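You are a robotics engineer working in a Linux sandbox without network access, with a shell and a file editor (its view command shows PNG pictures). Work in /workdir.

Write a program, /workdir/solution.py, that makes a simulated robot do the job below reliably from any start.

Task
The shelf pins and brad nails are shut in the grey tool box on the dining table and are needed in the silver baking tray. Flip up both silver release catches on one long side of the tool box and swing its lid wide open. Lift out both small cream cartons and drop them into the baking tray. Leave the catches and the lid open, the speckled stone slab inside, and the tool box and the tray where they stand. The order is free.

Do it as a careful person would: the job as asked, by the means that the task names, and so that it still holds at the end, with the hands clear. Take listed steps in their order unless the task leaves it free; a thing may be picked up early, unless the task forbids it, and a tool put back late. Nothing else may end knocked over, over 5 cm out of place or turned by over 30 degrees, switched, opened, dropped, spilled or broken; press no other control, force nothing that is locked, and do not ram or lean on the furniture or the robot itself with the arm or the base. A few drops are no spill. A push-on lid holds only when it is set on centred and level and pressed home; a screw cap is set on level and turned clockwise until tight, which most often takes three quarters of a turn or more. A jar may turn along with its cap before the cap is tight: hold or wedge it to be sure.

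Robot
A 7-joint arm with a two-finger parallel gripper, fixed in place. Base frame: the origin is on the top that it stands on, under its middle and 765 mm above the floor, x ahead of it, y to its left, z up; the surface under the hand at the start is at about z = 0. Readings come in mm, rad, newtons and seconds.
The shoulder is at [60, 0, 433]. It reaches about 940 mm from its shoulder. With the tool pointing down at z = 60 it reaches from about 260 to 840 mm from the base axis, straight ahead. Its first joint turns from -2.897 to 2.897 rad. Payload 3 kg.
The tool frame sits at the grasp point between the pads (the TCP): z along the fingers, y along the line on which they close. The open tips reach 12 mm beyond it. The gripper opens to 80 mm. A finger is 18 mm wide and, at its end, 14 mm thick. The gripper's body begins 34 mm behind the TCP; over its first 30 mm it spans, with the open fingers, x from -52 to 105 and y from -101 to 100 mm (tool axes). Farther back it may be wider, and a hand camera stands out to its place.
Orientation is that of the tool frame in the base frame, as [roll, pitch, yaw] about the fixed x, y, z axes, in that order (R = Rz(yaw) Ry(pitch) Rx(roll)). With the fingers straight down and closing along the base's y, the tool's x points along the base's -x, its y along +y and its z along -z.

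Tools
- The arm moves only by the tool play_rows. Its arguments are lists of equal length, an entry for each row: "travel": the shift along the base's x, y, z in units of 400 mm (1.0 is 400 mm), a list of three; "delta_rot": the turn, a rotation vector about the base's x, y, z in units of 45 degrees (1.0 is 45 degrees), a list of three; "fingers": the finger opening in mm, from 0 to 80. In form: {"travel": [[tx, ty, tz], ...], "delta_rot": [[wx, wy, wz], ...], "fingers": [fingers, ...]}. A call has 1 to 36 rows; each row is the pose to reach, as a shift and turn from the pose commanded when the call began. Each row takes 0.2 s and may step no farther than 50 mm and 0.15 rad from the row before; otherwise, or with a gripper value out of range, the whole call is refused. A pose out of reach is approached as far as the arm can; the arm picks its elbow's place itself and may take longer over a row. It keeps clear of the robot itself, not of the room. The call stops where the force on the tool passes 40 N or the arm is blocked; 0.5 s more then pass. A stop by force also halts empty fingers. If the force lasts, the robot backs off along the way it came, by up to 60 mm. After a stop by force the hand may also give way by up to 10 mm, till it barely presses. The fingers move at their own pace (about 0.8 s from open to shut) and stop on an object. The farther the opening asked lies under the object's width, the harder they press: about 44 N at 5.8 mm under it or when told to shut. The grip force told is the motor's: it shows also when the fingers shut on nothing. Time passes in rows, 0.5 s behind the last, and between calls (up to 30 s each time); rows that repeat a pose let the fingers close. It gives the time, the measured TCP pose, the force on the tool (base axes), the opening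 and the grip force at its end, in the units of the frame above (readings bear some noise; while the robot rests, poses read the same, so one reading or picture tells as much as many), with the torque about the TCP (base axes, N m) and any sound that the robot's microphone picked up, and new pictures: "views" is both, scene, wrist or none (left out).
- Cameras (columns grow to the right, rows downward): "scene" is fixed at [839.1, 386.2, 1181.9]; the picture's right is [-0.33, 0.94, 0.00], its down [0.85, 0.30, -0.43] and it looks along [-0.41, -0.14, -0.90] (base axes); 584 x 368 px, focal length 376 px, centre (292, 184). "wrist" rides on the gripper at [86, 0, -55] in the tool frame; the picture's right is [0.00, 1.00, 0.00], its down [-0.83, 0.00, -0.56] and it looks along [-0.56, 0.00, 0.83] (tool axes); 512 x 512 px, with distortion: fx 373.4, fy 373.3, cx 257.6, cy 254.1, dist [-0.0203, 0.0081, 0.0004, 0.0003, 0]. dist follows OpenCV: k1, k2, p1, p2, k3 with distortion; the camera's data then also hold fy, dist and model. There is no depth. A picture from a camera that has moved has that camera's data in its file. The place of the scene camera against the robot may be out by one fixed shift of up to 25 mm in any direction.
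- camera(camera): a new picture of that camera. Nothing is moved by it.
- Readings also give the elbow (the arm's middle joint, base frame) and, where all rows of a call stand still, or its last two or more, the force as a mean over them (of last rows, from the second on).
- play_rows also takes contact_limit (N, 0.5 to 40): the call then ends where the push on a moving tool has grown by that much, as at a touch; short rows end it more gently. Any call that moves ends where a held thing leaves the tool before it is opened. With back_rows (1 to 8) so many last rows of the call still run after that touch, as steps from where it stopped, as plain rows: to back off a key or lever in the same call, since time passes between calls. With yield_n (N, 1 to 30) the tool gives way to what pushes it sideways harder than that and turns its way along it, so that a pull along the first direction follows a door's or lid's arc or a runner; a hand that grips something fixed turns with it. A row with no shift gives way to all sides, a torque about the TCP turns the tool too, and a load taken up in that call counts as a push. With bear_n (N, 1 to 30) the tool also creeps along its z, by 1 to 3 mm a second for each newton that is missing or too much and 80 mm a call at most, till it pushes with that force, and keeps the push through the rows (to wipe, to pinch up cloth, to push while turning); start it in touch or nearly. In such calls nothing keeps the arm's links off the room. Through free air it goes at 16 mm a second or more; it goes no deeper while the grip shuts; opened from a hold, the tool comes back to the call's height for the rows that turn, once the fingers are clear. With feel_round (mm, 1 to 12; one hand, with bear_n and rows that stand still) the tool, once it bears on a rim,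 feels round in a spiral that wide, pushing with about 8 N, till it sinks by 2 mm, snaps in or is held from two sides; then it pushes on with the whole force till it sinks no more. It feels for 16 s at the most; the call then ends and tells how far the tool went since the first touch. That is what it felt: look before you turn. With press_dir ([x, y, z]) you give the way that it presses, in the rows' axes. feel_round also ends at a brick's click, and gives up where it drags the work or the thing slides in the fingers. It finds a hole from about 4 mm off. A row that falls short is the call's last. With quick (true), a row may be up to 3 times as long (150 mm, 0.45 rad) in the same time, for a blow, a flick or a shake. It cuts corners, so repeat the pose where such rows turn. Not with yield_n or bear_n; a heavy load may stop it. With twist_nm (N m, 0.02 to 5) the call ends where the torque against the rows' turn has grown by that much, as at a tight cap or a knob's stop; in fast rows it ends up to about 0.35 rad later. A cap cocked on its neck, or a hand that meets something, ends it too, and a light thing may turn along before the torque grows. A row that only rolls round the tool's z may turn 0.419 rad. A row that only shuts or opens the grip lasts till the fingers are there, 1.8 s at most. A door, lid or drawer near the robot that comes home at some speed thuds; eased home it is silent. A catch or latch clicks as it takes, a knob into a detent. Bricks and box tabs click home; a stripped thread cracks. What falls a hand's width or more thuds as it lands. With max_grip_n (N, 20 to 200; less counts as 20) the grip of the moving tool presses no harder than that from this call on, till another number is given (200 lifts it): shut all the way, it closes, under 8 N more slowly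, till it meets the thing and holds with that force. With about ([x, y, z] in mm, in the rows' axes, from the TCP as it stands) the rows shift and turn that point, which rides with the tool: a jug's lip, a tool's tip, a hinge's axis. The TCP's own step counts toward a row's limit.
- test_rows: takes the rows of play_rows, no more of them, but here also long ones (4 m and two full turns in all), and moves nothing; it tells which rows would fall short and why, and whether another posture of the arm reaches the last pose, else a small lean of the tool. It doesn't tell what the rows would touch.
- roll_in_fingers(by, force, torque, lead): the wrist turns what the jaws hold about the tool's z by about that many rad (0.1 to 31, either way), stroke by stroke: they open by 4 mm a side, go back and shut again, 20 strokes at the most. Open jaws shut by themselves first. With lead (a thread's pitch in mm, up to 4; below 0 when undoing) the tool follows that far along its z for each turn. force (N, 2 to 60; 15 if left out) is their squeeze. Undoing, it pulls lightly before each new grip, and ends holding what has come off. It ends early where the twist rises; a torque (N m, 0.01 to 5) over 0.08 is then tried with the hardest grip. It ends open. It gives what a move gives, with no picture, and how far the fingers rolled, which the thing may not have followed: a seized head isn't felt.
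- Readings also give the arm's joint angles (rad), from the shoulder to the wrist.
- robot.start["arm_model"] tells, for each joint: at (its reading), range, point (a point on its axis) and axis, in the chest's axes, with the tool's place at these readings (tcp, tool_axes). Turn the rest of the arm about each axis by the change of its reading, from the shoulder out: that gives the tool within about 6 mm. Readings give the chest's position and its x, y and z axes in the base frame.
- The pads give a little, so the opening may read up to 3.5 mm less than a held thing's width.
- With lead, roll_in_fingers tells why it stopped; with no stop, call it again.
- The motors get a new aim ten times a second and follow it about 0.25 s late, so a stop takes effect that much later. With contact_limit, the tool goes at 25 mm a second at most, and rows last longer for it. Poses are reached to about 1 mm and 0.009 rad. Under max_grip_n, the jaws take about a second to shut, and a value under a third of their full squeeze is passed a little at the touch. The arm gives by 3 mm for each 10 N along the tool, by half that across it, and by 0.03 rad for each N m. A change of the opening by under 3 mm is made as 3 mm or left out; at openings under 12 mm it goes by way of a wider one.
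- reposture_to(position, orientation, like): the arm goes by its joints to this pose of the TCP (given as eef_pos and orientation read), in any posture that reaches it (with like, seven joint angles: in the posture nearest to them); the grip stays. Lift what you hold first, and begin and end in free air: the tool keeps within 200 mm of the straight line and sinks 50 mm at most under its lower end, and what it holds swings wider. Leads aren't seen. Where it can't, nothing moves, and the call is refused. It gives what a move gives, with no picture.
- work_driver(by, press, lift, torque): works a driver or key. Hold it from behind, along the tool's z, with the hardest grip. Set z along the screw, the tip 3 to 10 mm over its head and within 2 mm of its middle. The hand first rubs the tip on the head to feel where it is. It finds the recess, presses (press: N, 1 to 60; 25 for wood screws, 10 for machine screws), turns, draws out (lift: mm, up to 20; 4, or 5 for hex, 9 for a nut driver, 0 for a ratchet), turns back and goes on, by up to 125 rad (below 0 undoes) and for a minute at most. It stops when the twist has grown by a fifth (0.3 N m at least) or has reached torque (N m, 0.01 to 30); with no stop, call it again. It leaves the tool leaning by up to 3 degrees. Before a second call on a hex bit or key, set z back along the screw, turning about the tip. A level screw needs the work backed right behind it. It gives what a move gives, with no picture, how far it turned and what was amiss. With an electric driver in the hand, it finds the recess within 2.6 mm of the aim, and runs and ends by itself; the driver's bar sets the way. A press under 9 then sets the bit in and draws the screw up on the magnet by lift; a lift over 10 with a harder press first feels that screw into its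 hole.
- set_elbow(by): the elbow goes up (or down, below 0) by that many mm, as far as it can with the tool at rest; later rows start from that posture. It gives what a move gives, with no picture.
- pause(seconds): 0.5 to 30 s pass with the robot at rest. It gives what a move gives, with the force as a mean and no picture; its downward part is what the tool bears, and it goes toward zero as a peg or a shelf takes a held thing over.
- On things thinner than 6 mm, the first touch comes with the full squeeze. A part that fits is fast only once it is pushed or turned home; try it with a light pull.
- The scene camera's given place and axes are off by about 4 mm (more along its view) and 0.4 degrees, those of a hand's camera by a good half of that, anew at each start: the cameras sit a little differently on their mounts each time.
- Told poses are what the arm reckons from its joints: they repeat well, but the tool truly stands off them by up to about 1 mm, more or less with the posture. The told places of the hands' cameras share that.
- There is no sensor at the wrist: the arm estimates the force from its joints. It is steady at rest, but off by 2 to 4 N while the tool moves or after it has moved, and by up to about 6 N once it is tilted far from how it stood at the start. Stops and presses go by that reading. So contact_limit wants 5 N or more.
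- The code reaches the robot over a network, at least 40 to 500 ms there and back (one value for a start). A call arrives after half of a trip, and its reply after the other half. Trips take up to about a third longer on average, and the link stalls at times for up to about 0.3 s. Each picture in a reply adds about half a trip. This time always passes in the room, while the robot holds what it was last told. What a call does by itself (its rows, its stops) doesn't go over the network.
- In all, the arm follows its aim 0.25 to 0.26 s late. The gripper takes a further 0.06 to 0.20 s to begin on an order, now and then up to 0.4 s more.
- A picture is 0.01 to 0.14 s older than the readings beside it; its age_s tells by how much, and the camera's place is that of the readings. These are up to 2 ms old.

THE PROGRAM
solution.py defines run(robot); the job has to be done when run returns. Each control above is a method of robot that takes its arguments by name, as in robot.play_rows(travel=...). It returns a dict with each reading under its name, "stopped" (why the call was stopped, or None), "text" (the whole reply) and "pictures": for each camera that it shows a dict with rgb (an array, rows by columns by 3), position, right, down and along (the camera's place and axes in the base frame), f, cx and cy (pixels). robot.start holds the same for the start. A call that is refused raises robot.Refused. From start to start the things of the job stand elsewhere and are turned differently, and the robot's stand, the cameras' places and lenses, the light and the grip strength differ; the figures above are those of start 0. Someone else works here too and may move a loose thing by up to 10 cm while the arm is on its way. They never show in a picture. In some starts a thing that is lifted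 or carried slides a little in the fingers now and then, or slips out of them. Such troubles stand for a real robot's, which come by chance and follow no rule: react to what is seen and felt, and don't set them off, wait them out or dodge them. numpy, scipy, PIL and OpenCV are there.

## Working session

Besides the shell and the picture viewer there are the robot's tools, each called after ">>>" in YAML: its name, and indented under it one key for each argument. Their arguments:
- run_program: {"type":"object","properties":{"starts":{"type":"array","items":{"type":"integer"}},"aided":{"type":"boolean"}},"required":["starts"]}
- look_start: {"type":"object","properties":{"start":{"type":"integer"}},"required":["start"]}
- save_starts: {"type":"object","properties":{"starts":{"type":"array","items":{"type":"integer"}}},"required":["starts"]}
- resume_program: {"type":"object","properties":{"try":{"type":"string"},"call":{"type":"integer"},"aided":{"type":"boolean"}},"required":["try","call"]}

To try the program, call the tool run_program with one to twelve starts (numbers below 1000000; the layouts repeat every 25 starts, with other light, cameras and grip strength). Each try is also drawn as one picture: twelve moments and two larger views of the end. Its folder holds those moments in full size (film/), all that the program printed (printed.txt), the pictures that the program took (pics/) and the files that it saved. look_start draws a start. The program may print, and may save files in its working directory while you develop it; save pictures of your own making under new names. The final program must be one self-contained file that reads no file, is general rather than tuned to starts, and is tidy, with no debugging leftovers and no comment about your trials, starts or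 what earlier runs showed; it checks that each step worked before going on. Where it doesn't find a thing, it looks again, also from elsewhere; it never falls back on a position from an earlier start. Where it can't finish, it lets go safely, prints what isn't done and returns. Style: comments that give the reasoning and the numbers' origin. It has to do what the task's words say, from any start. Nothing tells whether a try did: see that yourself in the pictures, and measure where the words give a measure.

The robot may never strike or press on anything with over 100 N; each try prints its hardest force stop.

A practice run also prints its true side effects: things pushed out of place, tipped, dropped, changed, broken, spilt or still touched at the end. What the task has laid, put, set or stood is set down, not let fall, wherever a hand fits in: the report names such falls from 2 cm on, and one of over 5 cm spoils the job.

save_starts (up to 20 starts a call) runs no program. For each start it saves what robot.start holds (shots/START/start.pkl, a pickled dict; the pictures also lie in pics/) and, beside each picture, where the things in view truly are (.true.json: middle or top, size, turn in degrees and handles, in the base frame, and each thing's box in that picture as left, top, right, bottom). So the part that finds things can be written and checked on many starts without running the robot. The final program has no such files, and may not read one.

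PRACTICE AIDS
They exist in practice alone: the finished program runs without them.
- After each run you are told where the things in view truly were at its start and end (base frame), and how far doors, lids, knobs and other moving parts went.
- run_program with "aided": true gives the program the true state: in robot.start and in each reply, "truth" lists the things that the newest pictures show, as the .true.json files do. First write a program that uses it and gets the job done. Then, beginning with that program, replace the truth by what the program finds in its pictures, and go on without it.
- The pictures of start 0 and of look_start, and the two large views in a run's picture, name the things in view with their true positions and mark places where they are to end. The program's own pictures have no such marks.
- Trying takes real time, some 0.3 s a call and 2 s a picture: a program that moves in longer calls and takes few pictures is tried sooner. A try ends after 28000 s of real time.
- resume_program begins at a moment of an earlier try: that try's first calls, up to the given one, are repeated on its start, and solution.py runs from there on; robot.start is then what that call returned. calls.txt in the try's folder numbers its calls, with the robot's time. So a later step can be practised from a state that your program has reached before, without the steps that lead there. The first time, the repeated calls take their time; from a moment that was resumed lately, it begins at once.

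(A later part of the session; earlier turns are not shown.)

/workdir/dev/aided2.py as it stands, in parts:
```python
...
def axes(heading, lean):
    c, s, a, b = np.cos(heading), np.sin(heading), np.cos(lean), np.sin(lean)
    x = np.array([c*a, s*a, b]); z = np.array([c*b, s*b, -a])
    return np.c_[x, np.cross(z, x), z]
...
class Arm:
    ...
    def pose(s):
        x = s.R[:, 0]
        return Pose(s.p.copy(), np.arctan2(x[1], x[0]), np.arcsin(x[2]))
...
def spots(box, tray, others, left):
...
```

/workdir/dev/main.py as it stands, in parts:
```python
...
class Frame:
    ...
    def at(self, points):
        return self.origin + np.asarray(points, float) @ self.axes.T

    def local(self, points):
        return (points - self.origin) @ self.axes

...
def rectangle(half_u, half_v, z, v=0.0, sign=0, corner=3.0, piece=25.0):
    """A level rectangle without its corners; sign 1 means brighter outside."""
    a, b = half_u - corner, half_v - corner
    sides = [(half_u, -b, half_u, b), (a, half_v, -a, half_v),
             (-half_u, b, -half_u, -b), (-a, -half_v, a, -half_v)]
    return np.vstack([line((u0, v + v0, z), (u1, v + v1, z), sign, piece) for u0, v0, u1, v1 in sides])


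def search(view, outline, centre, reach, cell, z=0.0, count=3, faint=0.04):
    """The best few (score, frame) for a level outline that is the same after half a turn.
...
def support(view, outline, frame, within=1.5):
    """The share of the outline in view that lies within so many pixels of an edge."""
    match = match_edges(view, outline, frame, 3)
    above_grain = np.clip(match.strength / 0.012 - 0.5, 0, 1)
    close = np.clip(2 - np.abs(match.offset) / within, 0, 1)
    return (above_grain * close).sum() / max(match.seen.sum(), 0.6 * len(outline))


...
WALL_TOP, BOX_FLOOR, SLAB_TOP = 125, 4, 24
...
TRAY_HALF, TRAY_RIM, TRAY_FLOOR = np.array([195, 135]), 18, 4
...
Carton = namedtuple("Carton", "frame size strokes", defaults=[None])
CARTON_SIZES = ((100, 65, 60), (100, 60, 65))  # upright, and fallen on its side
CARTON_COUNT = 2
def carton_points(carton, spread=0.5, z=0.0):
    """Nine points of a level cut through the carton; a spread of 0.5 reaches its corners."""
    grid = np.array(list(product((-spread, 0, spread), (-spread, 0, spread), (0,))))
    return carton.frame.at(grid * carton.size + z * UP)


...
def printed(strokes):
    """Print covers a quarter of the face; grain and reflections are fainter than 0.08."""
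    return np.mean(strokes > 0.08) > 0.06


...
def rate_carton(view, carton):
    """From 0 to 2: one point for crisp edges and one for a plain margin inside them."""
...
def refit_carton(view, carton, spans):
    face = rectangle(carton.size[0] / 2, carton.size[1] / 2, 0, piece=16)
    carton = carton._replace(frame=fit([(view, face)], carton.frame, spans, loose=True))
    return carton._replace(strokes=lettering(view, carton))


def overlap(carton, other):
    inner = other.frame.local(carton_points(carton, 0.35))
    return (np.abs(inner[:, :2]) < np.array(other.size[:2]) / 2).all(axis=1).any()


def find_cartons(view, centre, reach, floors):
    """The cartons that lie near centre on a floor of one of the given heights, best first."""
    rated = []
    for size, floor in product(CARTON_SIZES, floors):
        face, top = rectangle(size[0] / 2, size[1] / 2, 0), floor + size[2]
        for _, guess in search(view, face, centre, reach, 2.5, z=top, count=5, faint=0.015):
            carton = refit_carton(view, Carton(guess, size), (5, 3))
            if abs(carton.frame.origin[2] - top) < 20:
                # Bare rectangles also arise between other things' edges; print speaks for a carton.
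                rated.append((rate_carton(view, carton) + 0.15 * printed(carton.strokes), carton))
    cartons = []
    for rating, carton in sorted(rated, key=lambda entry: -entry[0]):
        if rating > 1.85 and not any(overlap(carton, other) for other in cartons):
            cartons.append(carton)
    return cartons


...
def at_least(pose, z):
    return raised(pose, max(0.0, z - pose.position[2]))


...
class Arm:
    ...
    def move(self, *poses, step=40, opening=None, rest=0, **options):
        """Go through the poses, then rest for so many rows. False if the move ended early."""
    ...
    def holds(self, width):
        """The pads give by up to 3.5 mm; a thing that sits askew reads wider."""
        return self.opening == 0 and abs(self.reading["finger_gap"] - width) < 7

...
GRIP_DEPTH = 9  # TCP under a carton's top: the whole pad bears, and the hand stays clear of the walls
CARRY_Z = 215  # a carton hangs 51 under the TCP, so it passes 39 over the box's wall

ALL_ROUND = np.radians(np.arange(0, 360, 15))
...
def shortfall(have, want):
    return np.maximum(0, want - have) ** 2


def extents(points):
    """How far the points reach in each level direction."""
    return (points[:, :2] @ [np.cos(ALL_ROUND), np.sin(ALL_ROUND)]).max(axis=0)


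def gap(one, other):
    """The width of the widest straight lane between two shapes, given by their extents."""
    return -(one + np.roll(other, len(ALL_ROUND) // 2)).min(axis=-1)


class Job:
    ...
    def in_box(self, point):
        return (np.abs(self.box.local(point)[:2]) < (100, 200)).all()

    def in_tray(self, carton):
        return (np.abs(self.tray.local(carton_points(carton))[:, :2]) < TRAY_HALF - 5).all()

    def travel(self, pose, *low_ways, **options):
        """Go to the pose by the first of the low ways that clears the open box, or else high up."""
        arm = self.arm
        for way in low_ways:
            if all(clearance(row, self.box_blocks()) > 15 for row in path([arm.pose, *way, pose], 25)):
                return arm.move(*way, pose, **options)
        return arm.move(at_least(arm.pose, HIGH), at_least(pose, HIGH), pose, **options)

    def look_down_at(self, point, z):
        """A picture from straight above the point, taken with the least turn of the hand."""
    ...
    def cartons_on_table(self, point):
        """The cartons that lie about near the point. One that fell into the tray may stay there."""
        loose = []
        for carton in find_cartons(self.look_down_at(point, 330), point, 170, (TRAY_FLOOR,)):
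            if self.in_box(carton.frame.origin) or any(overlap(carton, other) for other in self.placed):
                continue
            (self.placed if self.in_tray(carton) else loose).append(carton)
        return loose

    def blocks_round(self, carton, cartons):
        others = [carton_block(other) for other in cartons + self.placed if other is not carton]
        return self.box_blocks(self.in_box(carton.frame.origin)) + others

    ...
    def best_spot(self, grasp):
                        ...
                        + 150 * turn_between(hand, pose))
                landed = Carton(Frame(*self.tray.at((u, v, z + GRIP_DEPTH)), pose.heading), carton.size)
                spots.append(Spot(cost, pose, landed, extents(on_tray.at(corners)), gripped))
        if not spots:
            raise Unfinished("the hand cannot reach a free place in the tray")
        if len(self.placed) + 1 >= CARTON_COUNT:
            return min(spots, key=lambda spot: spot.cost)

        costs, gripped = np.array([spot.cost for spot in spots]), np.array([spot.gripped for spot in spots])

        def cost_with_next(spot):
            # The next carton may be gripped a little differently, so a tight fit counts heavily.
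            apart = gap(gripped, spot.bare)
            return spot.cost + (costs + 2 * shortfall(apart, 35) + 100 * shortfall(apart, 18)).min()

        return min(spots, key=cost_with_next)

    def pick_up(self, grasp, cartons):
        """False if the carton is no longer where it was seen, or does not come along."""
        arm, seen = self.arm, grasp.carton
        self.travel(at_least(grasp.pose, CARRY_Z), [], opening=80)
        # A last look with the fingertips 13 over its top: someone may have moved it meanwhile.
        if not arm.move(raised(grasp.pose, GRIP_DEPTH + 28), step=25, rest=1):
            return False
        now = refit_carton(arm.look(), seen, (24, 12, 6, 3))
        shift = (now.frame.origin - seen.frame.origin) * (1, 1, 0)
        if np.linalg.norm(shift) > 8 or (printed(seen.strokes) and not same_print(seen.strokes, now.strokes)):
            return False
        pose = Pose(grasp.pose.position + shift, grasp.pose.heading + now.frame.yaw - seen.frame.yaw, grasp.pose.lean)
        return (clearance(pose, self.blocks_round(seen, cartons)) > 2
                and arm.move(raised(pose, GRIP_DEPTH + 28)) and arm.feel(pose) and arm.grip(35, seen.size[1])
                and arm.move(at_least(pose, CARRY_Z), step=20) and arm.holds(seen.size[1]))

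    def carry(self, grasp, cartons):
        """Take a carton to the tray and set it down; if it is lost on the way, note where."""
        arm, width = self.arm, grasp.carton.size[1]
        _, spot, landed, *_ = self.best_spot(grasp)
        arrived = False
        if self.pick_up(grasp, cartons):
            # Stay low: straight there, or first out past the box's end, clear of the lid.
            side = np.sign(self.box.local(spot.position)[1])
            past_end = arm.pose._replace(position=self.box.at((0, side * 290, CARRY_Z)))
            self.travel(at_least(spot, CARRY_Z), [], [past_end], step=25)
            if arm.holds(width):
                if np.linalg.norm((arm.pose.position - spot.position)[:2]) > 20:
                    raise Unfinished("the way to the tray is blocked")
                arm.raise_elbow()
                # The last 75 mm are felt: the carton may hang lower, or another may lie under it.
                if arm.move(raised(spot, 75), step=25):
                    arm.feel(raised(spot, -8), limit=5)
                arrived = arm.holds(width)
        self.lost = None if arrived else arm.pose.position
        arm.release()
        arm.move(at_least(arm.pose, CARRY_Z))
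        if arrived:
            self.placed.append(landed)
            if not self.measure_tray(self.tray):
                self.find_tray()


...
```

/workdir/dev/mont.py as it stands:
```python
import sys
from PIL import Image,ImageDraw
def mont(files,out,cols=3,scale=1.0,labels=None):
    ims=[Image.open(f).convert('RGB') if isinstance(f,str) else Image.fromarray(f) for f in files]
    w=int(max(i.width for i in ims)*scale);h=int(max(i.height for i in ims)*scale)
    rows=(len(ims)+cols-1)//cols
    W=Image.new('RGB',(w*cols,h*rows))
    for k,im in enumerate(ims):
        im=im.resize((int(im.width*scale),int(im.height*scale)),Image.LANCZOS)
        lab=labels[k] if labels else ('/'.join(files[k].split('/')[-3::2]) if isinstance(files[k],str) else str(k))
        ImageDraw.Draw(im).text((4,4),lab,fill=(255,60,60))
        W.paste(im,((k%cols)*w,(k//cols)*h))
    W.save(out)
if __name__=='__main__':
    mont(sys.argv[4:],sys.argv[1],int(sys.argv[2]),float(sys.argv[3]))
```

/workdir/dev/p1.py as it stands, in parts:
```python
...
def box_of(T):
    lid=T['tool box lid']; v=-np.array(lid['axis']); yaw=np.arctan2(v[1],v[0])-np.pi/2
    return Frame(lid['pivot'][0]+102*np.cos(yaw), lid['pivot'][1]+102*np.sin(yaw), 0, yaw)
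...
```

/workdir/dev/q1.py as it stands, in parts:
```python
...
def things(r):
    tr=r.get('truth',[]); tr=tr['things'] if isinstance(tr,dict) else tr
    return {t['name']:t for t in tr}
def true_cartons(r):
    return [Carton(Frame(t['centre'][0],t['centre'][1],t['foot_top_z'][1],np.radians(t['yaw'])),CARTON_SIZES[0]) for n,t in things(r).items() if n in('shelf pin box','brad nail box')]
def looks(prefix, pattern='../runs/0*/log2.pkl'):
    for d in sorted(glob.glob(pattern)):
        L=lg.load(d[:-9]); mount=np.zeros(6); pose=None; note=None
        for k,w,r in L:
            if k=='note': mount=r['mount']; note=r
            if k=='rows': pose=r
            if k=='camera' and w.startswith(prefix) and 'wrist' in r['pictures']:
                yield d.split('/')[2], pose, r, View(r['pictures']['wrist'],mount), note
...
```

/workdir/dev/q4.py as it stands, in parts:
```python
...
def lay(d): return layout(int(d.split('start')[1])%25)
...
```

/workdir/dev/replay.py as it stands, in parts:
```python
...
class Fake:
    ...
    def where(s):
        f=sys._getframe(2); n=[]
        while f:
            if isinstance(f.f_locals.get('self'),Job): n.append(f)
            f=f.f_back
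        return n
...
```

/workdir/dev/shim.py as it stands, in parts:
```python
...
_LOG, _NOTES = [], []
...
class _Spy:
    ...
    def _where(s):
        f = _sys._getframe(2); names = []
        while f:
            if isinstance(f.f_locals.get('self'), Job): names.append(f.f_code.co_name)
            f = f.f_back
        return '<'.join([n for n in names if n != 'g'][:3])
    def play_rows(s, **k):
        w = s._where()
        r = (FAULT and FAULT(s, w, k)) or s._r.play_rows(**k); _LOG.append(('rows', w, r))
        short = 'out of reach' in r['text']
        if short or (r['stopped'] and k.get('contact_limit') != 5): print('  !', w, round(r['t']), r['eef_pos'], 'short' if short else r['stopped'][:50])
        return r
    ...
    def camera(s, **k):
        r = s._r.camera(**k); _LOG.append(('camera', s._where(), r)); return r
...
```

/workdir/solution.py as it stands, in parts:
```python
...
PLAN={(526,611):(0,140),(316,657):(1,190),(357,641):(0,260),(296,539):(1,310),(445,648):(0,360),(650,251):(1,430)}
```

View /workdir/v/a.png

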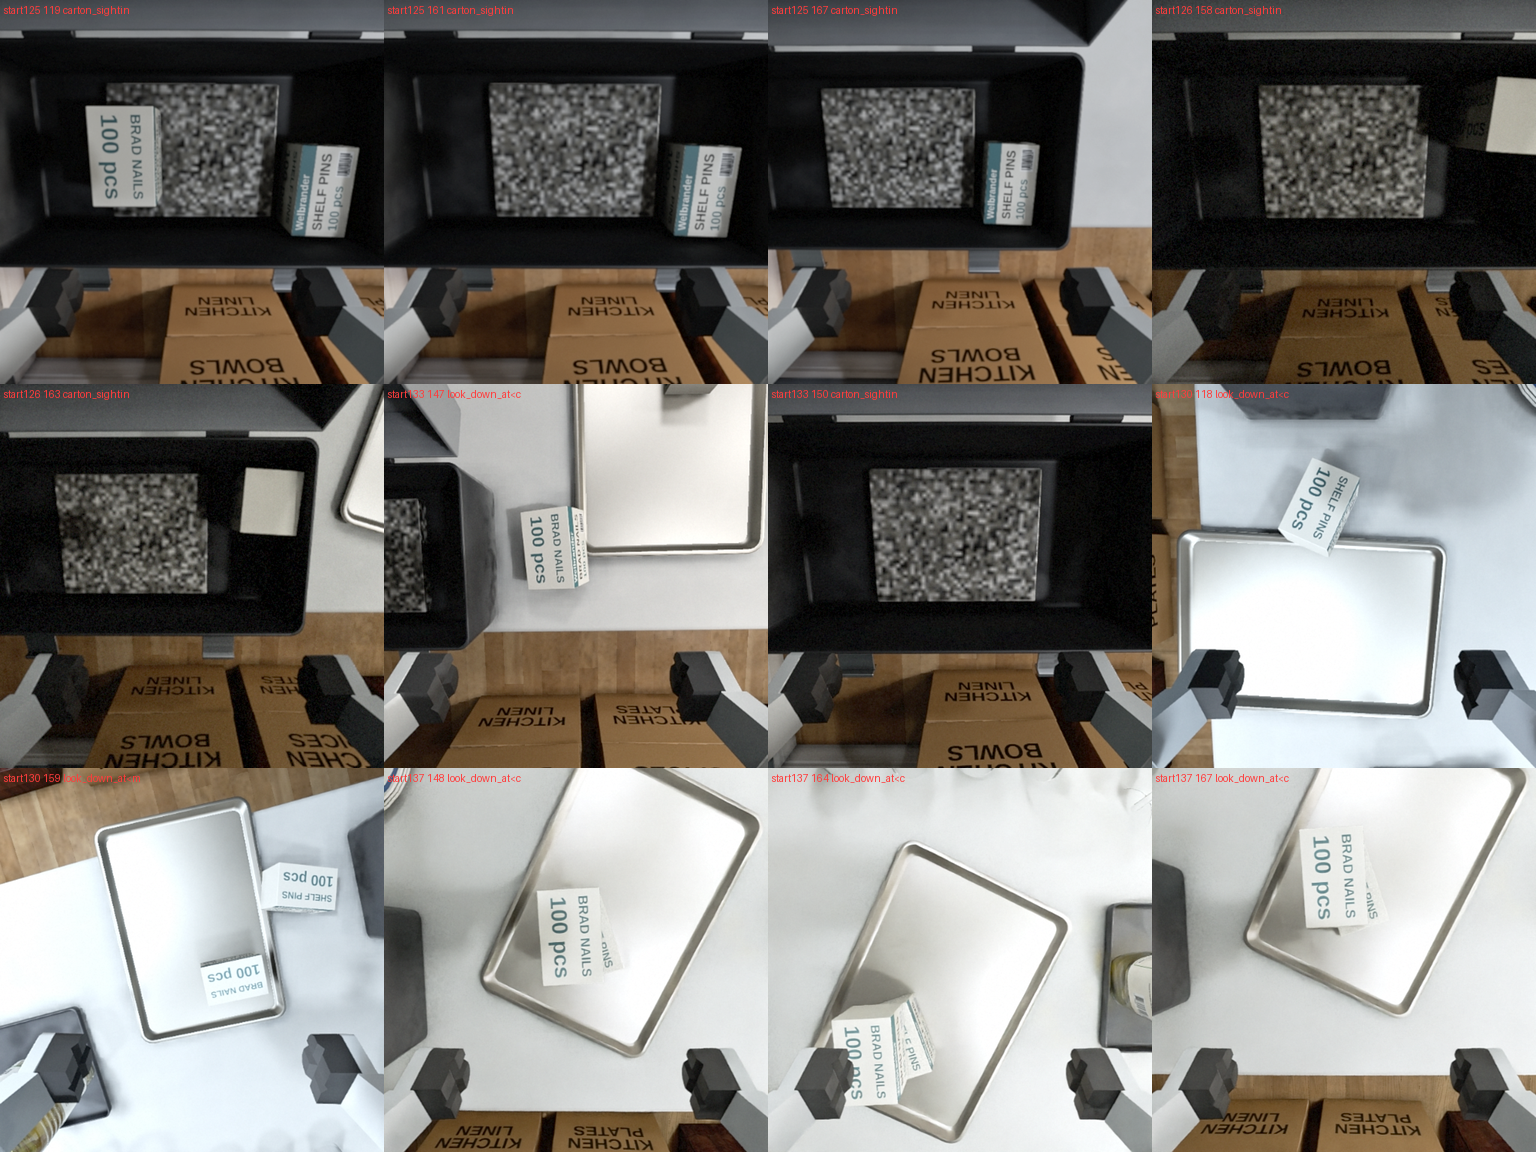

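```bash
cd /workdir && python3 - <<'E'
p='dev/main.py'; s=open(p).read()
s=s.replace('''CARTON_SIZES = ((100, 65, 60), (100, 60, 65))  # upright, and fallen on its side''','''CARTON_SIZES = ((100, 65, 60), (100, 60, 65), (65, 60, 100))  # upright, fallen on a side or on an end''')
s=s.replace('''CARRY_Z = 215  # a carton hangs 51 under the TCP, so it passes 39 over the box's wall
''','''CARRY_Z = 215  # an upright carton hangs 51 under the TCP, so it passes 39 over the box's wall
''')
s=s.replace('''def extents(points):''','''def carry_height(carton):
    return CARRY_Z + carton.size[2] - CARTON_SIZES[0][2]


def extents(points):''')
s=s.replace("arm.move(at_least(pose, CARRY_Z), step=20) and arm.holds(seen.size[1]))","arm.move(at_least(pose, carry_height(seen)), step=20) and arm.holds(seen.size[1]))")
s=s.replace('''self.box.at((0, side * 290, CARRY_Z)))
            self.travel(at_least(spot, CARRY_Z), [], [past_end], step=25)''','''self.box.at((0, side * 290, height)))
            self.travel(at_least(spot, height), [], [past_end], step=25)''')
s=s.replace("        arm, width = self.arm, grasp.carton.size[1]\n","        arm, width, height = self.arm, grasp.carton.size[1], carry_height(grasp.carton)\n")
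old=s[s.index("        loose = []\n"):s.index("    def blocks_round(")]
s=s.replace(old,'''        floors = (TRAY_FLOOR, *(other.frame.origin[2] for other in self.placed))
        loose = []
        for carton in find_cartons(self.look_down_at(point, 330), point, 170, floors):
            stacked = carton.frame.origin[2] - carton.size[2] > 40
            known = any(overlap(carton, other) for other in self.placed)
            if not self.in_box(carton.frame.origin) and stacked == known:
                (self.placed if self.in_tray(carton) and not stacked else loose).append(carton)
        return loose

''')
old=s[s.index("        costs, gripped = np.array("):s.index("    def pick_up(")]
s=s.replace(old,'''        costs, gripped = np.array([spot.cost for spot in spots]), np.array([spot.gripped for spot in spots])
        ways = np.array([np.linalg.norm(spot.landed.frame.origin - self.box.origin) for spot in spots])

        def cost_with_next(index):
            # The next carton may be gripped a little differently, so a tight fit counts heavily.
            # Its spot should be the nearer one, so that it is not carried over this carton.
            apart = gap(gripped, spots[index].bare)
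            crowding = 2 * shortfall(apart, 35) + 100 * shortfall(apart, 18) + 200 * (ways > ways[index])
            return costs[index] + (costs + crowding).min()

        return spots[min(range(len(spots)), key=cost_with_next)]

''')
open(p,'w').write(s)
E
cd dev && export OMP_NUM_THREADS=1 OPENBLAS_NUM_THREADS=1 && cat > q8.py <<'E'
from q4 import *
import multiprocessing as mp, main as M
def truth_cartons(r):
    return [(n,np.array(t['centre']),t['foot_top_z'][1],t.get('tilt')) for n,t in things(r).items() if n in('shelf pin box','brad nail box')]
data=[x for x in looks(('carton_sight','look_down_at<cartons'))]
def one(i):
    cv2.setNumThreads(1); d,pose,r,view,note=data[i]; B=box_of(lay(d))
    inbox=abs(B.local(view.origin)[1])<120
    if inbox: cs=find_cartons(view,B.origin,170,(SLAB_TOP,BOX_FLOOR)); cs=[c for c in cs if (np.abs(B.local(carton_points(c))[:,:2])<(100,200)).all()]
    else:
        pt=view.origin+view.axes[:,2]*400*0; cs=find_cartons(view,pt,170,(TRAY_FLOOR,64)); cs=[c for c in cs if not (np.abs(B.local(c.frame.origin)[:2])<(100,200)).all()]
    T=[t for t in truth_cartons(r) if (abs(B.local(t[1])[1])<200)==inbox and (inbox or np.abs((t[1]-view.origin)[:2]).max()<170)]
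    msg=[]
    for c in cs:
        e=min([(np.linalg.norm((t[1]-c.frame.origin)[:2]),c.frame.origin[2]-t[2]) for t in T],default=(99,0))
        if e[0]>4 or abs(e[1])>7: msg.append(f'found {c.size} err {e[0]:.0f} dz {e[1]:.0f} rate {rate_carton(view,c):.2f}')
    for t in T:
        if all(np.linalg.norm((t[1]-c.frame.origin)[:2])>20 for c in cs): msg.append(f'missed {t[0][:5]} top {t[2]} tilt {t[3]}')
    return d,round(pose['t']),inbox,msg,len(cs)
if __name__=='__main__':
    with mp.Pool(2) as P: R=P.map(one,range(len(data)))
    print(len(R),'views',sum(r[-1] for r in R),'found')
    for r in R:
        if r[3]: print(r[:4])
E
time python3 q8.py
```

```text
89 views 103 found
('013_start20', 129, np.True_, ['found (65, 60, 100) err 17 dz 25 rate 1.77'])
('014_start104', 124, np.True_, ['found (65, 60, 100) err 17 dz 26 rate 1.90'])
('018_start125', 119, np.True_, ['found (100, 60, 65) err 4 dz 6 rate 1.78'])
('018_start125', 161, np.True_, ['found (100, 60, 65) err 4 dz 7 rate 1.78'])
('018_start125', 164, np.True_, ['missed shelf top 69.0 tilt 90'])
('018_start125', 167, np.True_, ['found (100, 60, 65) err 3 dz 9 rate 1.73'])
('018_start126', 158, np.True_, ['missed brad  top 104.0 tilt 90'])
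('018_start126', 160, np.True_, ['missed brad  top 104.0 tilt 90'])
('018_start130', 118, np.False_, ['found (100, 65, 60) err 6 dz -16 rate 1.99'])
('018_start130', 175, np.False_, ['found (100, 65, 60) err 5 dz -11 rate 2.00'])
('018_start133', 147, np.False_, ['found (100, 60, 65) err 11 dz -12 rate 1.99'])
('018_start133', 159, np.False_, ['found (100, 60, 65) err 11 dz -11 rate 1.93'])
('018_start133', 167, np.False_, ['found (65, 60, 100) err 299 dz 8 rate 1.82', 'missed brad  top 79.0 tilt 21'])
('018_start137', 148, np.False_, ['missed shelf top 64.0 tilt 0'])
('018_start137', 160, np.False_, ['missed shelf top 64.0 tilt 0', 'missed brad  top 124.0 tilt 0'])
('018_start137', 164, np.False_, ['found (100, 60, 65) err 17 dz 61 rate 1.71'])
('018_start137', 167, np.False_, ['missed shelf top 64.0 tilt 0'])
real	0m43.186s
user	1m17.837s
sys	0m1.182s
```

```bash
cd /workdir/dev && export OMP_NUM_THREADS=1 OPENBLAS_NUM_THREADS=1 && cat > q9.py <<'E'
from q8 import *
def parts(view,carton):
    hu,hv=carton.size[0]/2,carton.size[1]/2
    e=support(view, rectangle(hu,hv,0,piece=16), carton.frame, within=0.7)
    return e, rate_carton(view,carton)-e
rows=[]
for d,pose,r,view,note in data:
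    B=box_of(lay(d))
    if abs(B.local(view.origin)[1])>120: continue
    for t in true_cartons(r):
        if abs(t.frame.origin[2]-84)>2: continue
        c=refit_carton(view,t,(5,3)); rows.append((*parts(view,c),d,round(pose['t']),c.frame.origin[2]))
rows.sort(key=lambda r:r[0]+r[1])
for r in rows[:8]: print(r)
print(np.percentile([r[0]+r[1] for r in rows],[0,10,50,90]))
for key in (('013_start20',129),('014_start104',124)):
  for d,pose,r,view,note in data:
    if (d,round(pose['t']))==key:
        B=box_of(lay(d))
        for size,floor in product(CARTON_SIZES,(24,4)):
            for s,g in search(view,rectangle(size[0]/2,size[1]/2,0),B.origin,170,2.5,z=floor+size[2],count=5,faint=0.015):
                c=refit_carton(view,Carton(g,size),(5,3))
                if rate_carton(view,c)>1.5: print(d,size,floor,round(s,2),np.round(parts(view,c),2),np.round(B.local(c.frame.origin)),np.round(c.frame.values[3:],2))
E
python3 q9.py
```

```text
(np.float64(0.0), np.float64(0.0), '018_start130', 122, np.float64(82.0))
(np.float64(0.9480609215053892), np.float64(0.8766233766233766), '013_start14', 129, np.float64(86.21060196511264))
(np.float64(1.0), np.float64(0.8506493506493507), '018_start126', 88, np.float64(86.54766745742366))
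(np.float64(1.0), np.float64(0.8506493506493507), '018_start126', 125, np.float64(86.41717017094608))
(np.float64(1.0), np.float64(0.8571428571428572), '014_start111', 88, np.float64(85.87818261126569))
(np.float64(1.0), np.float64(0.8636363636363638), '014_start107', 88, np.float64(86.01654643323398))
(np.float64(1.0), np.float64(0.8636363636363638), '014_start107', 124, np.float64(86.12053667913499))
(np.float64(1.0), np.float64(0.8636363636363638), '014_start111', 126, np.float64(86.24650191229362))
[0.   1.87 1.94 2.  ]
013_start20 (100, 65, 60) 24 0.86 [0.85 0.89] [ -0. -70.  87.] [-0.02  0.04 -0.05]
013_start20 (100, 65, 60) 4 0.71 [1.   0.88] [ -1. -71.  85.] [-0.01  0.    0.01]
013_start20 (100, 60, 65) 24 0.77 [0.94 0.69] [  0. -67.  98.] [-0.01  0.04 -0.18]
013_start20 (100, 60, 65) 4 0.73 [0.93 0.63] [ -1. -79.  81.] [-0.01  0.03  0.29]
013_start20 (65, 60, 100) 24 0.62 [0.78 0.8 ] [-14. -60. 129.] [-0.   -0.    0.19]
013_start20 (65, 60, 100) 4 0.63 [1.   0.75] [ 10. -65. 107.] [ 0.   -0.02  0.02]
013_start20 (65, 60, 100) 4 0.62 [1.   0.77] [-16. -65. 109.] [-0.01  0.02  0.05]
014_start104 (100, 65, 60) 24 0.86 [0.91 0.99] [  0. -68.  86.] [-0.02  0.04 -0.04]
014_start104 (100, 65, 60) 4 0.75 [1.   0.99] [ -0. -69.  84.] [-0.    0.01  0.  ]
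014_start104 (100, 60, 65) 24 0.76 [0.81 0.99] [  0. -65.  96.] [-0.04  0.2  -0.1 ]
014_start104 (100, 60, 65) 4 0.71 [0.9  0.74] [ -1. -77.  80.] [-0.01  0.03  0.29]
014_start104 (65, 60, 100) 24 0.62 [1.   0.66] [-14. -55. 129.] [-0.    0.   -0.01]
014_start104 (65, 60, 100) 24 0.53 [0.96 0.6 ] [  7. -56. 125.] [-0.03  0.1  -0.08]
014_start104 (65, 60, 100) 4 0.61 [1.   0.88] [ 11. -63. 107.] [ 0.   -0.02  0.03]
014_start104 (65, 60, 100) 4 0.61 [1.  0.9] [-16. -63. 110.] [-0.02  0.03  0.05]
```

```bash
cd /workdir && python3 - <<'E'
p='dev/main.py'; s=open(p).read()
old=s[s.index("            if abs(carton.frame.origin[2] - top) < 20:"):s.index("    cartons = []\n    for rating")]
s=s.replace(old,'''            # Only the ends are blank. Bare rectangles also arise between other things' edges,
            # so print speaks for a carton; a wrong size shows as a tilt, so that speaks against.
            has_print, is_end = printed(carton.strokes), size[2] > size[0]
            if abs(carton.frame.origin[2] - top) < 20 and not (has_print and is_end):
                tilt = np.hypot(*carton.frame.values[4:])
                rated.append((rate_carton(view, carton) + 0.15 * has_print - 0.3 * tilt, carton))
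''')
open(p,'w').write(s)
E
cd dev && export OMP_NUM_THREADS=1 OPENBLAS_NUM_THREADS=1 && python3 q8.py && python3 p1.py | cut -c1-200 | awk '{print}' | head -30
```

```text
89 views 102 found
('018_start125', 119, np.True_, ['found (100, 60, 65) err 4 dz 6 rate 1.78'])
('018_start125', 161, np.True_, ['found (100, 60, 65) err 4 dz 7 rate 1.78'])
('018_start125', 164, np.True_, ['missed shelf top 69.0 tilt 90'])
('018_start125', 167, np.True_, ['found (100, 60, 65) err 3 dz 8 rate 1.73'])
('018_start126', 158, np.True_, ['missed brad  top 104.0 tilt 90'])
('018_start126', 160, np.True_, ['missed brad  top 104.0 tilt 90'])
('018_start130', 118, np.False_, ['found (100, 65, 60) err 6 dz -16 rate 1.99'])
('018_start130', 175, np.False_, ['found (100, 65, 60) err 5 dz -11 rate 2.00'])
('018_start133', 147, np.False_, ['found (100, 60, 65) err 11 dz -12 rate 1.99'])
('018_start133', 159, np.False_, ['found (100, 60, 65) err 11 dz -11 rate 1.93'])
('018_start133', 167, np.False_, ['missed brad  top 79.0 tilt 21'])
('018_start137', 148, np.False_, ['missed shelf top 64.0 tilt 0'])
('018_start137', 160, np.False_, ['missed shelf top 64.0 tilt 0', 'missed brad  top 124.0 tilt 0'])
('018_start137', 164, np.False_, ['found (100, 60, 65) err 17 dz 61 rate 1.71'])
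('018_start137', 167, np.False_, ['missed shelf top 64.0 tilt 0'])
 0 tray uv [-64. 546.] | uv  -80 -30 rim  65 hr  76 st 677 turn   4 way  67  76 2.1s | uv   60 -30 rim  72 hr  62 st 678 turn 176 way  76  76 0.6s
 1 tray uv [-174.  459.] | uv  100  30 rim  42 hr  71 st 675 turn  44 way  20  76 3.3s | uv  -40  30 rim  52 hr  52 st 648 turn 134 way  29  76 1.7s
 2 tray uv [-80. 539.] | uv -100  30 rim  42 hr  46 st 689 turn 238 way  53  76 1.2s | uv  -20 -60 rim  31 hr  31 st 683 turn 163 way  57  76 0.6s
 3 tray uv [-184.  469.] | uv  -80  30 rim  52 hr  63 st 612 turn   6 way  18  73 3.6s | uv   60 -15 rim  60 hr  76 st 672 turn 156 way  52  76 1.0s
 4 tray uv [-183.  540.] | uv  100 -30 rim  45 hr 124 st 659 turn   3 way  51  76 3.5s | uv  -40  30 rim  72 hr  62 st 679 turn   3 way  76  76 1.5s
 5 tray uv [  9. 498.] | uv -100 -45 rim  40 hr  61 st 679 turn  87 way  74  76 2.3s | uv   40 -30 rim  52 hr  46 st 690 turn  33 way  76  76 1.1s
 6 tray uv [-78. 360.] | uv  100   0 rim  62 hr  52 st 556 turn  88 way  15  68 4.5s | uv  -60 -15 rim  85 hr  53 st 601 turn   2 way  76  76 2.3s
 7 tray uv [-17. 444.] | uv   60   0 rim  77 hr  59 st 681 turn  23 way  76  76 3.7s | uv -100 -15 rim  51 hr  57 st 601 turn  97 way  67  76 1.5s
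 8 tray uv [-194.  451.] | uv  -80 -30 rim  65 hr  62 st 503 turn   1 way   9  64 4.5s | uv   60  30 rim  72 hr  64 st 619 turn   1 way  76  76 1.8s
 9 tray uv [-227.  485.] | uv  -80 -15 rim  63 hr  72 st 656 turn  12 way  66  76 4.1s | uv   40 -30 rim  48 hr  59 st 576 turn  18 way  35  76 1.9s
10 tray uv [-100.  457.] | uv  -60  15 rim  63 hr  57 st 670 turn 172 way  75  76 3.3s | uv   60 -30 rim  72 hr  57 st 628 turn  97 way  55  76 1.7s
11 tray uv [-98. 573.] | uv  -80  15 rim  65 hr 101 st 672 turn   5 way  76  76 3.2s | uv   60 -30 rim  73 hr  78 st 676 turn   5 way  76  76 1.1s
12 tray uv [-106.  487.] | uv   80 -15 rim  55 hr  84 st 633 turn   4 way  76  76 4.5s | uv  -60  30 rim  47 hr  61 st 606 turn  19 way  76  76 1.8s
13 tray uv [-77. 454.] | uv  -80  15 rim  55 hr  60 st 632 turn  49 way  56  76 3.9s | uv   60 -45 rim  57 hr  51 st 673 turn  19 way  76  76 1.4s
14 tray uv [-149.  349.] | uv   80 -60 rim  42 hr  67 st 646 turn 180 way  22  71 3.3s | uv  120  45 rim  40 hr  42 st 623 turn  90 way   0  30 1.6s
15 tray uv [-121.  419.] | uv  100 -45 rim  45 hr  52 st 589 turn   1 way  42  76 4.6s | uv  -40  -0 rim  85 hr  53 st 639 turn  89 way  76  76 2.3s
16 tray uv [-276.  528.] | uv  -80 -30 rim  65 hr 143 st 541 turn   3 way  23  76 4.6s | uv   60  -0 rim  85 hr 106 st 629 turn   3 way  70  76 1.8s
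17 tray uv [-55. 508.] | uv  -20 -15 rim  70 hr  50 st 703 turn 171 way  76  76 1.9s | uv  100 -45 rim  45 hr  47 st 674 turn  81 way  62  76 1.0s
18 tray uv [-37. 501.] | uv  -40 -30 rim  45 hr  51 st 686 turn  35 way  76  76 2.9s | uv  100 -30 rim  45 hr  71 st 630 turn  85 way  76  76 1.1s
19 tray uv [-167.  560.] | uv   80  15 rim  65 hr  73 st 666 turn   1 way  57  76 2.6s | uv  -80  30 rim  58 hr  64 st 675 turn 164 way  76  76 0.8s
20 tray uv [-24. 450.] | uv -100  45 rim  45 hr  43 st 692 turn 179 way  64  76 1.4s | uv -120 -60 rim  25 hr  33 st 684 turn  89 way  36  76 0.7s
21 tray uv [-35. 439.] | uv   80  15 rim  70 hr  73 st 667 turn   4 way  76  76 4.3s | uv  -60  -0 rim  85 hr  60 st 570 turn   4 way  76  76 2.0s
22 tray uv [-60. 435.] | uv   80 -15 rim  63 hr  55 st 672 turn 158 way  76  76 3.7s | uv  -40  30 rim  72 hr  52 st 619 turn  83 way  76  76 1.9s
23 tray uv [-71. 463.] | uv   20 -15 rim  63 hr  56 st 678 turn 117 way  76  76 3.5s | uv -100  30 rim  45 hr  55 st 611 turn  42 way  54  76 1.0s
24 tray uv [-177.  506.] | uv -100 -30 rim  45 hr  68 st 662 turn  16 way  27  76 2.2s | uv   40 -30 rim  61 hr  66 st 680 turn 149 way  37  76 1.0s
```

```bash
cd /workdir && cat > dev/f_misc.py <<'E'

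_DONE = []; MODE = [None]
_init, _cam = _Spy.__init__, _Spy.camera
def _blank(p): return dict(p, rgb=np.full_like(p['rgb'], 120))
def _init2(s, robot):
    _init(s, robot)
    tr = robot.start['truth']; tr = tr['things'] if isinstance(tr, dict) else tr
    c = [t['centre'] for t in tr if t['name'] == 'baking tray'][0]
    MODE[0] = min(PLAN.items(), key=lambda e: np.hypot(e[0][0] - c[0], e[0][1] - c[1]))[1]
    print('  mode', MODE[0])
    if MODE[0] == 'blind': s.start = dict(s.start, pictures={k: _blank(p) for k, p in s.start['pictures'].items()})
def _cam2(s, **k):
    r = s._r.camera(**k); _LOG.append(('camera', s._where(), r))
    if MODE[0] == 'blind' and k['camera'] == 'scene': r = dict(r, pictures={'scene': _blank(r['pictures']['scene'])})
    return r
_Spy.__init__, _Spy.camera = _init2, _cam2
def FAULT(spy, where, k):
    if MODE[0] == 'blind' or _DONE or not where.startswith('swing_open<open_' + MODE[0][0]) or len(k['travel']) < 20: return None
    i = int(MODE[0][1] / 100 * 24) - 2; _DONE.append(1)
    idx = list(range(i + 1)) + [i] * 5
    spy._r.play_rows(travel=[k['travel'][j] for j in idx], delta_rot=[k['delta_rot'][j] for j in idx], fingers=[0] * (i + 1) + [80] * 5)
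    r2 = spy._r.play_rows(travel=[[0, 0, 0]] * 2, delta_rot=[[0, 0, 0]] * 2, fingers=[80] * 2)
    return dict(r2, finger_gap=20., stopped='INJECTED the held thing left the tool')
E
cat dev/main.py dev/shim.py dev/f_misc.py > solution.py; echo "PLAN={(526,611):'blind',(712,311):'blind',(316,657):('lid',30),(357,641):('lid',85),(445,648):('catch',25),(296,539):('catch',60),(333,510):('lid',62)}" >> solution.py; python3 -m py_compile solution.py
```

```text
(no output)
```

>>> run_program:
  starts: [150,161,151,154,155,158,156]
  aided: true

```text
start 150: the program ran to its end; ended at 176 s after 85 calls; force stops 0; side effects: none; picture: runs/019_start150/film.png
truly, at the start (base frame, mm): tool box left catch middle [703.0, -47.0, 115.0], turned to 0.0 degrees (shut 0.0, open 100.0); tool box right catch middle [703.0, 177.0, 115.0], turned to 0.0 degrees (shut 0.0, open 100.0); tool box lid middle [592.0, 65.0, 170.0], turned to -0.0 degrees (shut 0.0, open 105.0); baking tray middle [526.0, 611.0, 9.0], turned -4.0 degrees
truly, at the end (base frame, mm): tool box left catch middle [715.0, -48.0, 78.0], turned to 100.0 degrees (shut 0.0, open 100.0); tool box right catch middle [715.0, 176.0, 78.0], turned to 100.0 degrees (shut 0.0, open 100.0); tool box lid middle [417.0, 64.0, 213.0], turned to 105.0 degrees (shut 0.0, open 105.0); shelf pin box middle [444.0, 585.0, 34.0], turned -4.0 degrees; baking tray middle [526.0, 611.0, 9.0], turned -4.0 degrees; brad nail box middle [583.0, 575.0, 34.0], turned 176.0 degrees; tool box middle [590.0, 64.0, 62.0], turned 90.0 degrees
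truly, parts that move: tool box left catch turns from 0 (shut) to 100 (open) degrees: 0 at the start, 0 to 100 on the way, 100 at the end; tool box right catch turns from 0 (shut) to 100 (open) degrees: 0 at the start, 0 to 100 on the way, 100 at the end; tool box lid turns from 0 (shut) to 105 (open) degrees: -0 at the start, -0 to 105 on the way, 105 at the end
  mode blind
  ! travel<look_down_at<measure_tray 133 [449.8, 588.9, 402.6] short
Done: the catches and the lid are open, and both cartons are in the tray.

start 161: the program ran to its end; ended at 182 s after 82 calls; force stops 0; side effects: none; picture: runs/019_start161/film.png
truly, at the start (base frame, mm): tool box left catch middle [377.0, -323.0, 115.0], turned to 0.0 degrees (shut 0.0, open 100.0); tool box right catch middle [535.0, -165.0, 115.0], turned to 0.0 degrees (shut 0.0, open 100.0); tool box lid middle [378.0, -165.0, 170.0], turned to -0.0 degrees (shut 0.0, open 105.0); baking tray middle [712.0, 310.0, 9.0], turned -50.0 degrees
truly, at the end (base frame, mm): tool box left catch middle [385.0, -333.0, 78.0], turned to 100.0 degrees (shut 0.0, open 100.0); tool box right catch middle [544.0, -175.0, 78.0], turned to 100.0 degrees (shut 0.0, open 100.0); tool box lid middle [253.0, -43.0, 213.0], turned to 105.0 degrees (shut 0.0, open 105.0); shelf pin box middle [636.0, 351.0, 34.0], turned -50.0 degrees; baking tray middle [712.0, 310.0, 9.0], turned -50.0 degrees; brad nail box middle [726.0, 244.0, 34.0], turned -50.0 degrees; tool box middle [376.0, -165.0, 62.0], turned 45.0 degrees
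truly, parts that move: tool box left catch turns from 0 (shut) to 100 (open) degrees: 0 at the start, 0 to 100 on the way, 100 at the end; tool box right catch turns from 0 (shut) to 100 (open) degrees: 0 at the start, 0 to 100 on the way, 100 at the end; tool box lid turns from 0 (shut) to 105 (open) degrees: -0 at the start, -0 to 105 on the way, 105 at the end
  mode blind
Done: the catches and the lid are open, and both cartons are in the tray.

start 151: the program ran to its end; ended at 201 s after 90 calls; force stops 0; side effects: none; picture: runs/019_start151/film.png
truly, at the start (base frame, mm): tool box left catch middle [603.0, 86.0, 115.0], turned to 0.0 degrees (shut 0.0, open 100.0); tool box right catch middle [603.0, 310.0, 115.0], turned to 0.0 degrees (shut 0.0, open 100.0); tool box lid middle [492.0, 198.0, 170.0], turned to -0.0 degrees (shut 0.0, open 105.0); baking tray middle [316.0, 657.0, 9.0], turned 164.0 degrees
truly, at the end (base frame, mm): tool box left catch middle [616.0, 87.0, 78.0], turned to 100.0 degrees (shut 0.0, open 100.0); tool box right catch middle [616.0, 311.0, 78.0], turned to 100.0 degrees (shut 0.0, open 100.0); tool box lid middle [317.0, 198.0, 213.0], turned to 105.0 degrees (shut 0.0, open 105.0); shelf pin box middle [215.0, 650.0, 34.0], turned 60.0 degrees; baking tray middle [316.0, 657.0, 9.0], turned 164.0 degrees; brad nail box middle [331.0, 619.0, 34.0], turned 150.0 degrees; tool box middle [490.0, 199.0, 62.0], turned 90.0 degrees
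truly, parts that move: tool box left catch turns from 0 (shut) to 100 (open) degrees: 0 at the start, 0 to 100 on the way, 100 at the end; tool box right catch turns from 0 (shut) to 100 (open) degrees: 0 at the start, 0 to 100 on the way, 100 at the end; tool box lid turns from 0 (shut) to 105 (open) degrees: -0 at the start, -0 to 105 on the way, 105 at the end
  mode ('lid', 30)
  ! swing_open<open_lid<do 67 [574.4, 198.1, 243.0] INJECTED the held thing left the tool
  * swing_open 70 False
Done: the catches and the lid are open, and both cartons are in the tray.

start 154: the program ran to its end; ended at 269 s after 124 calls; force stops 0; side effects: none; picture: runs/019_start154/film.png
truly, at the start (base frame, mm): tool box left catch middle [653.0, -11.0, 115.0], turned to 0.0 degrees (shut 0.0, open 100.0); tool box right catch middle [653.0, 213.0, 115.0], turned to 0.0 degrees (shut 0.0, open 100.0); tool box lid middle [542.0, 101.0, 170.0], turned to -0.0 degrees (shut 0.0, open 105.0); baking tray middle [357.0, 641.0, 9.0], turned -177.0 degrees
truly, at the end (base frame, mm): tool box left catch middle [666.0, -11.0, 78.0], turned to 100.0 degrees (shut 0.0, open 100.0); tool box right catch middle [666.0, 213.0, 78.0], turned to 100.0 degrees (shut 0.0, open 100.0); tool box lid middle [367.0, 101.0, 213.0], turned to 105.0 degrees (shut 0.0, open 105.0); shelf pin box middle [400.0, 609.0, 34.0], turned 3.0 degrees; baking tray middle [357.0, 641.0, 9.0], turned -177.0 degrees; brad nail box middle [260.0, 601.0, 34.0], turned 3.0 degrees; tool box middle [540.0, 101.0, 62.0], turned 90.0 degrees
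truly, parts that move: tool box left catch turns from 0 (shut) to 100 (open) degrees: 0 at the start, 0 to 100 on the way, 100 at the end; tool box right catch turns from 0 (shut) to 100 (open) degrees: 0 at the start, 0 to 100 on the way, 100 at the end; tool box lid turns from 0 (shut) to 105 (open) degrees: -0 at the start, -0 to 105 on the way, 105 at the end
  mode ('lid', 85)
  ! swing_open<open_lid<do 71 [453.2, 100.9, 343.0] INJECTED the held thing left the tool
  * swing_open 73 False
  * pick_up 102 False
  * drag 121 
  ! travel<carry<work_on_a_carton 144 [410.9, 479.5, 215.0] stopped in row 23: the held thing left the tool; t
  * cartons_on_table 150 1
  ! pick_up<carry<work_on_a_carton 165 [474.1, 458.0, 127.5] stopped in row 5: the held thing left the tool; th
  * pick_up 165 False
  * cartons_on_table 171 1
  ! pick_up<carry<work_on_a_carton 187 [482.7, 458.0, 207.6] stopped in row 8: the held thing left the tool; th
  * pick_up 187 False
  * cartons_on_table 192 1
Done: the catches and the lid are open, and both cartons are in the tray.

start 155: the program ran to its end; ended at 204 s after 85 calls; force stops 0; side effects: none; picture: runs/019_start155/film.png
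truly, at the start (base frame, mm): tool box left catch middle [549.0, 38.0, 115.0], turned to 0.0 degrees (shut 0.0, open 100.0); tool box right catch middle [549.0, 262.0, 115.0], turned to 0.0 degrees (shut 0.0, open 100.0); tool box lid middle [438.0, 150.0, 170.0], turned to -0.0 degrees (shut 0.0, open 105.0); baking tray middle [445.0, 648.0, 9.0], turned -3.0 degrees
truly, at the end (base frame, mm): tool box left catch middle [567.0, 40.0, 78.0], turned to 100.0 degrees (shut 0.0, open 100.0); tool box right catch middle [563.0, 264.0, 78.0], turned to 100.0 degrees (shut 0.0, open 100.0); tool box lid middle [266.0, 147.0, 213.0], turned to 105.0 degrees (shut 0.0, open 105.0); shelf pin box middle [344.0, 618.0, 34.0], turned 87.0 degrees; baking tray middle [445.0, 648.0, 9.0], turned -3.0 degrees; brad nail box middle [485.0, 612.0, 34.0], turned -33.0 degrees; tool box middle [439.0, 150.0, 62.0], turned 91.0 degrees
truly, parts that move: tool box left catch turns from 0 (shut) to 100 (open) degrees: 0 at the start, 0 to 100 on the way, 100 at the end; tool box right catch turns from 0 (shut) to 100 (open) degrees: 0 at the start, 0 to 100 on the way, 100 at the end; tool box lid turns from 0 (shut) to 105 (open) degrees: -0 at the start, -0 to 105 on the way, 105 at the end
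  mode ('catch', 25)
  ! swing_open<open_catches<do 28 [570.1, 39.5, 132.2] INJECTED the held thing left the tool
  * swing_open 30 False
Done: the catches and the lid are open, and both cartons are in the tray.

start 158: the program ran to its end; ended at 59 s after 36 calls; force stops 0; side effects: none; picture: runs/019_start158/film.png
truly, at the start (base frame, mm): tool box left catch middle [603.0, -24.0, 115.0], turned to 0.0 degrees (shut 0.0, open 100.0); tool box right catch middle [603.0, 200.0, 115.0], turned to 0.0 degrees (shut 0.0, open 100.0); tool box lid middle [492.0, 88.0, 170.0], turned to -0.0 degrees (shut 0.0, open 105.0); baking tray middle [296.0, 539.0, 9.0], turned 1.0 degrees
truly, at the end (base frame, mm): tool box left catch middle [625.0, -23.0, 98.0], turned to 52.5 degrees (shut 0.0, open 100.0); tool box right catch middle [606.0, 200.0, 115.0], turned to 0.0 degrees (shut 0.0, open 100.0); tool box lid middle [497.0, 86.0, 170.0], turned to -0.0 degrees (shut 0.0, open 105.0); baking tray middle [296.0, 539.0, 9.0], turned 1.0 degrees; tool box middle [495.0, 86.0, 62.0], turned 91.0 degrees
truly, parts that move: tool box left catch turns from 0 (shut) to 100 (open) degrees: 0 at the start, 0 to 52.5 on the way, 52.5 at the end; tool box right catch turns from 0 (shut) to 100 (open) degrees: 0 at the start, 0 to 0 on the way, 0 at the end; tool box lid turns from 0 (shut) to 105 (open) degrees: -0 at the start, -0 to -0 on the way, -0 at the end
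  mode ('catch', 60)
  ! swing_open<open_catches<do 25 [640.3, -24.6, 112.0] INJECTED the held thing left the tool
  * swing_open 28 False
  ! swing_open<open_catches<do 39 [626.3, -24.6, 131.8] stopped in row 6: the held thing left the tool; th
  * swing_open 41 False
  ! swing_open<open_catches<do 52 [626.7, -23.8, 136.5] stopped in row 3: the held thing left the tool; th
  * swing_open 54 False
Stopped: a catch would not open. Still to do: open 2 of the catches, open the lid, put 2 of the cartons into the tray.

start 156: the program ran to its end; ended at 205 s after 89 calls; force stops 0; side effects: none; picture: runs/019_start156/film.png
truly, at the start (base frame, mm): tool box left catch middle [524.0, 38.0, 115.0], turned to 0.0 degrees (shut 0.0, open 100.0); tool box right catch middle [524.0, 262.0, 115.0], turned to 0.0 degrees (shut 0.0, open 100.0); tool box lid middle [413.0, 150.0, 170.0], turned to -0.0 degrees (shut 0.0, open 105.0); baking tray middle [333.0, 510.0, 9.0], turned 178.0 degrees
truly, at the end (base frame, mm): tool box left catch middle [537.0, 35.0, 78.0], turned to 100.0 degrees (shut 0.0, open 100.0); tool box right catch middle [538.0, 259.0, 78.0], turned to 100.0 degrees (shut 0.0, open 100.0); tool box lid middle [238.0, 148.0, 213.0], turned to 105.0 degrees (shut 0.0, open 105.0); shelf pin box middle [232.0, 509.0, 34.0], turned 88.0 degrees; baking tray middle [333.0, 510.0, 9.0], turned 178.0 degrees; brad nail box middle [393.0, 532.0, 34.0], turned -2.0 degrees; tool box middle [412.0, 148.0, 62.0], turned 90.0 degrees
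truly, parts that move: tool box left catch turns from 0 (shut) to 100 (open) degrees: 0 at the start, 0 to 100 on the way, 100 at the end; tool box right catch turns from 0 (shut) to 100 (open) degrees: 0 at the start, 0 to 100 on the way, 100 at the end; tool box lid turns from 0 (shut) to 105 (open) degrees: -0 at the start, -0 to 105 on the way, 105 at the end
  mode ('lid', 62)
  ! swing_open<open_lid<do 70 [415.0, 147.5, 318.5] INJECTED the held thing left the tool
  * swing_open 73 False
Done: the catches and the lid are open, and both cartons are in the tray.
```

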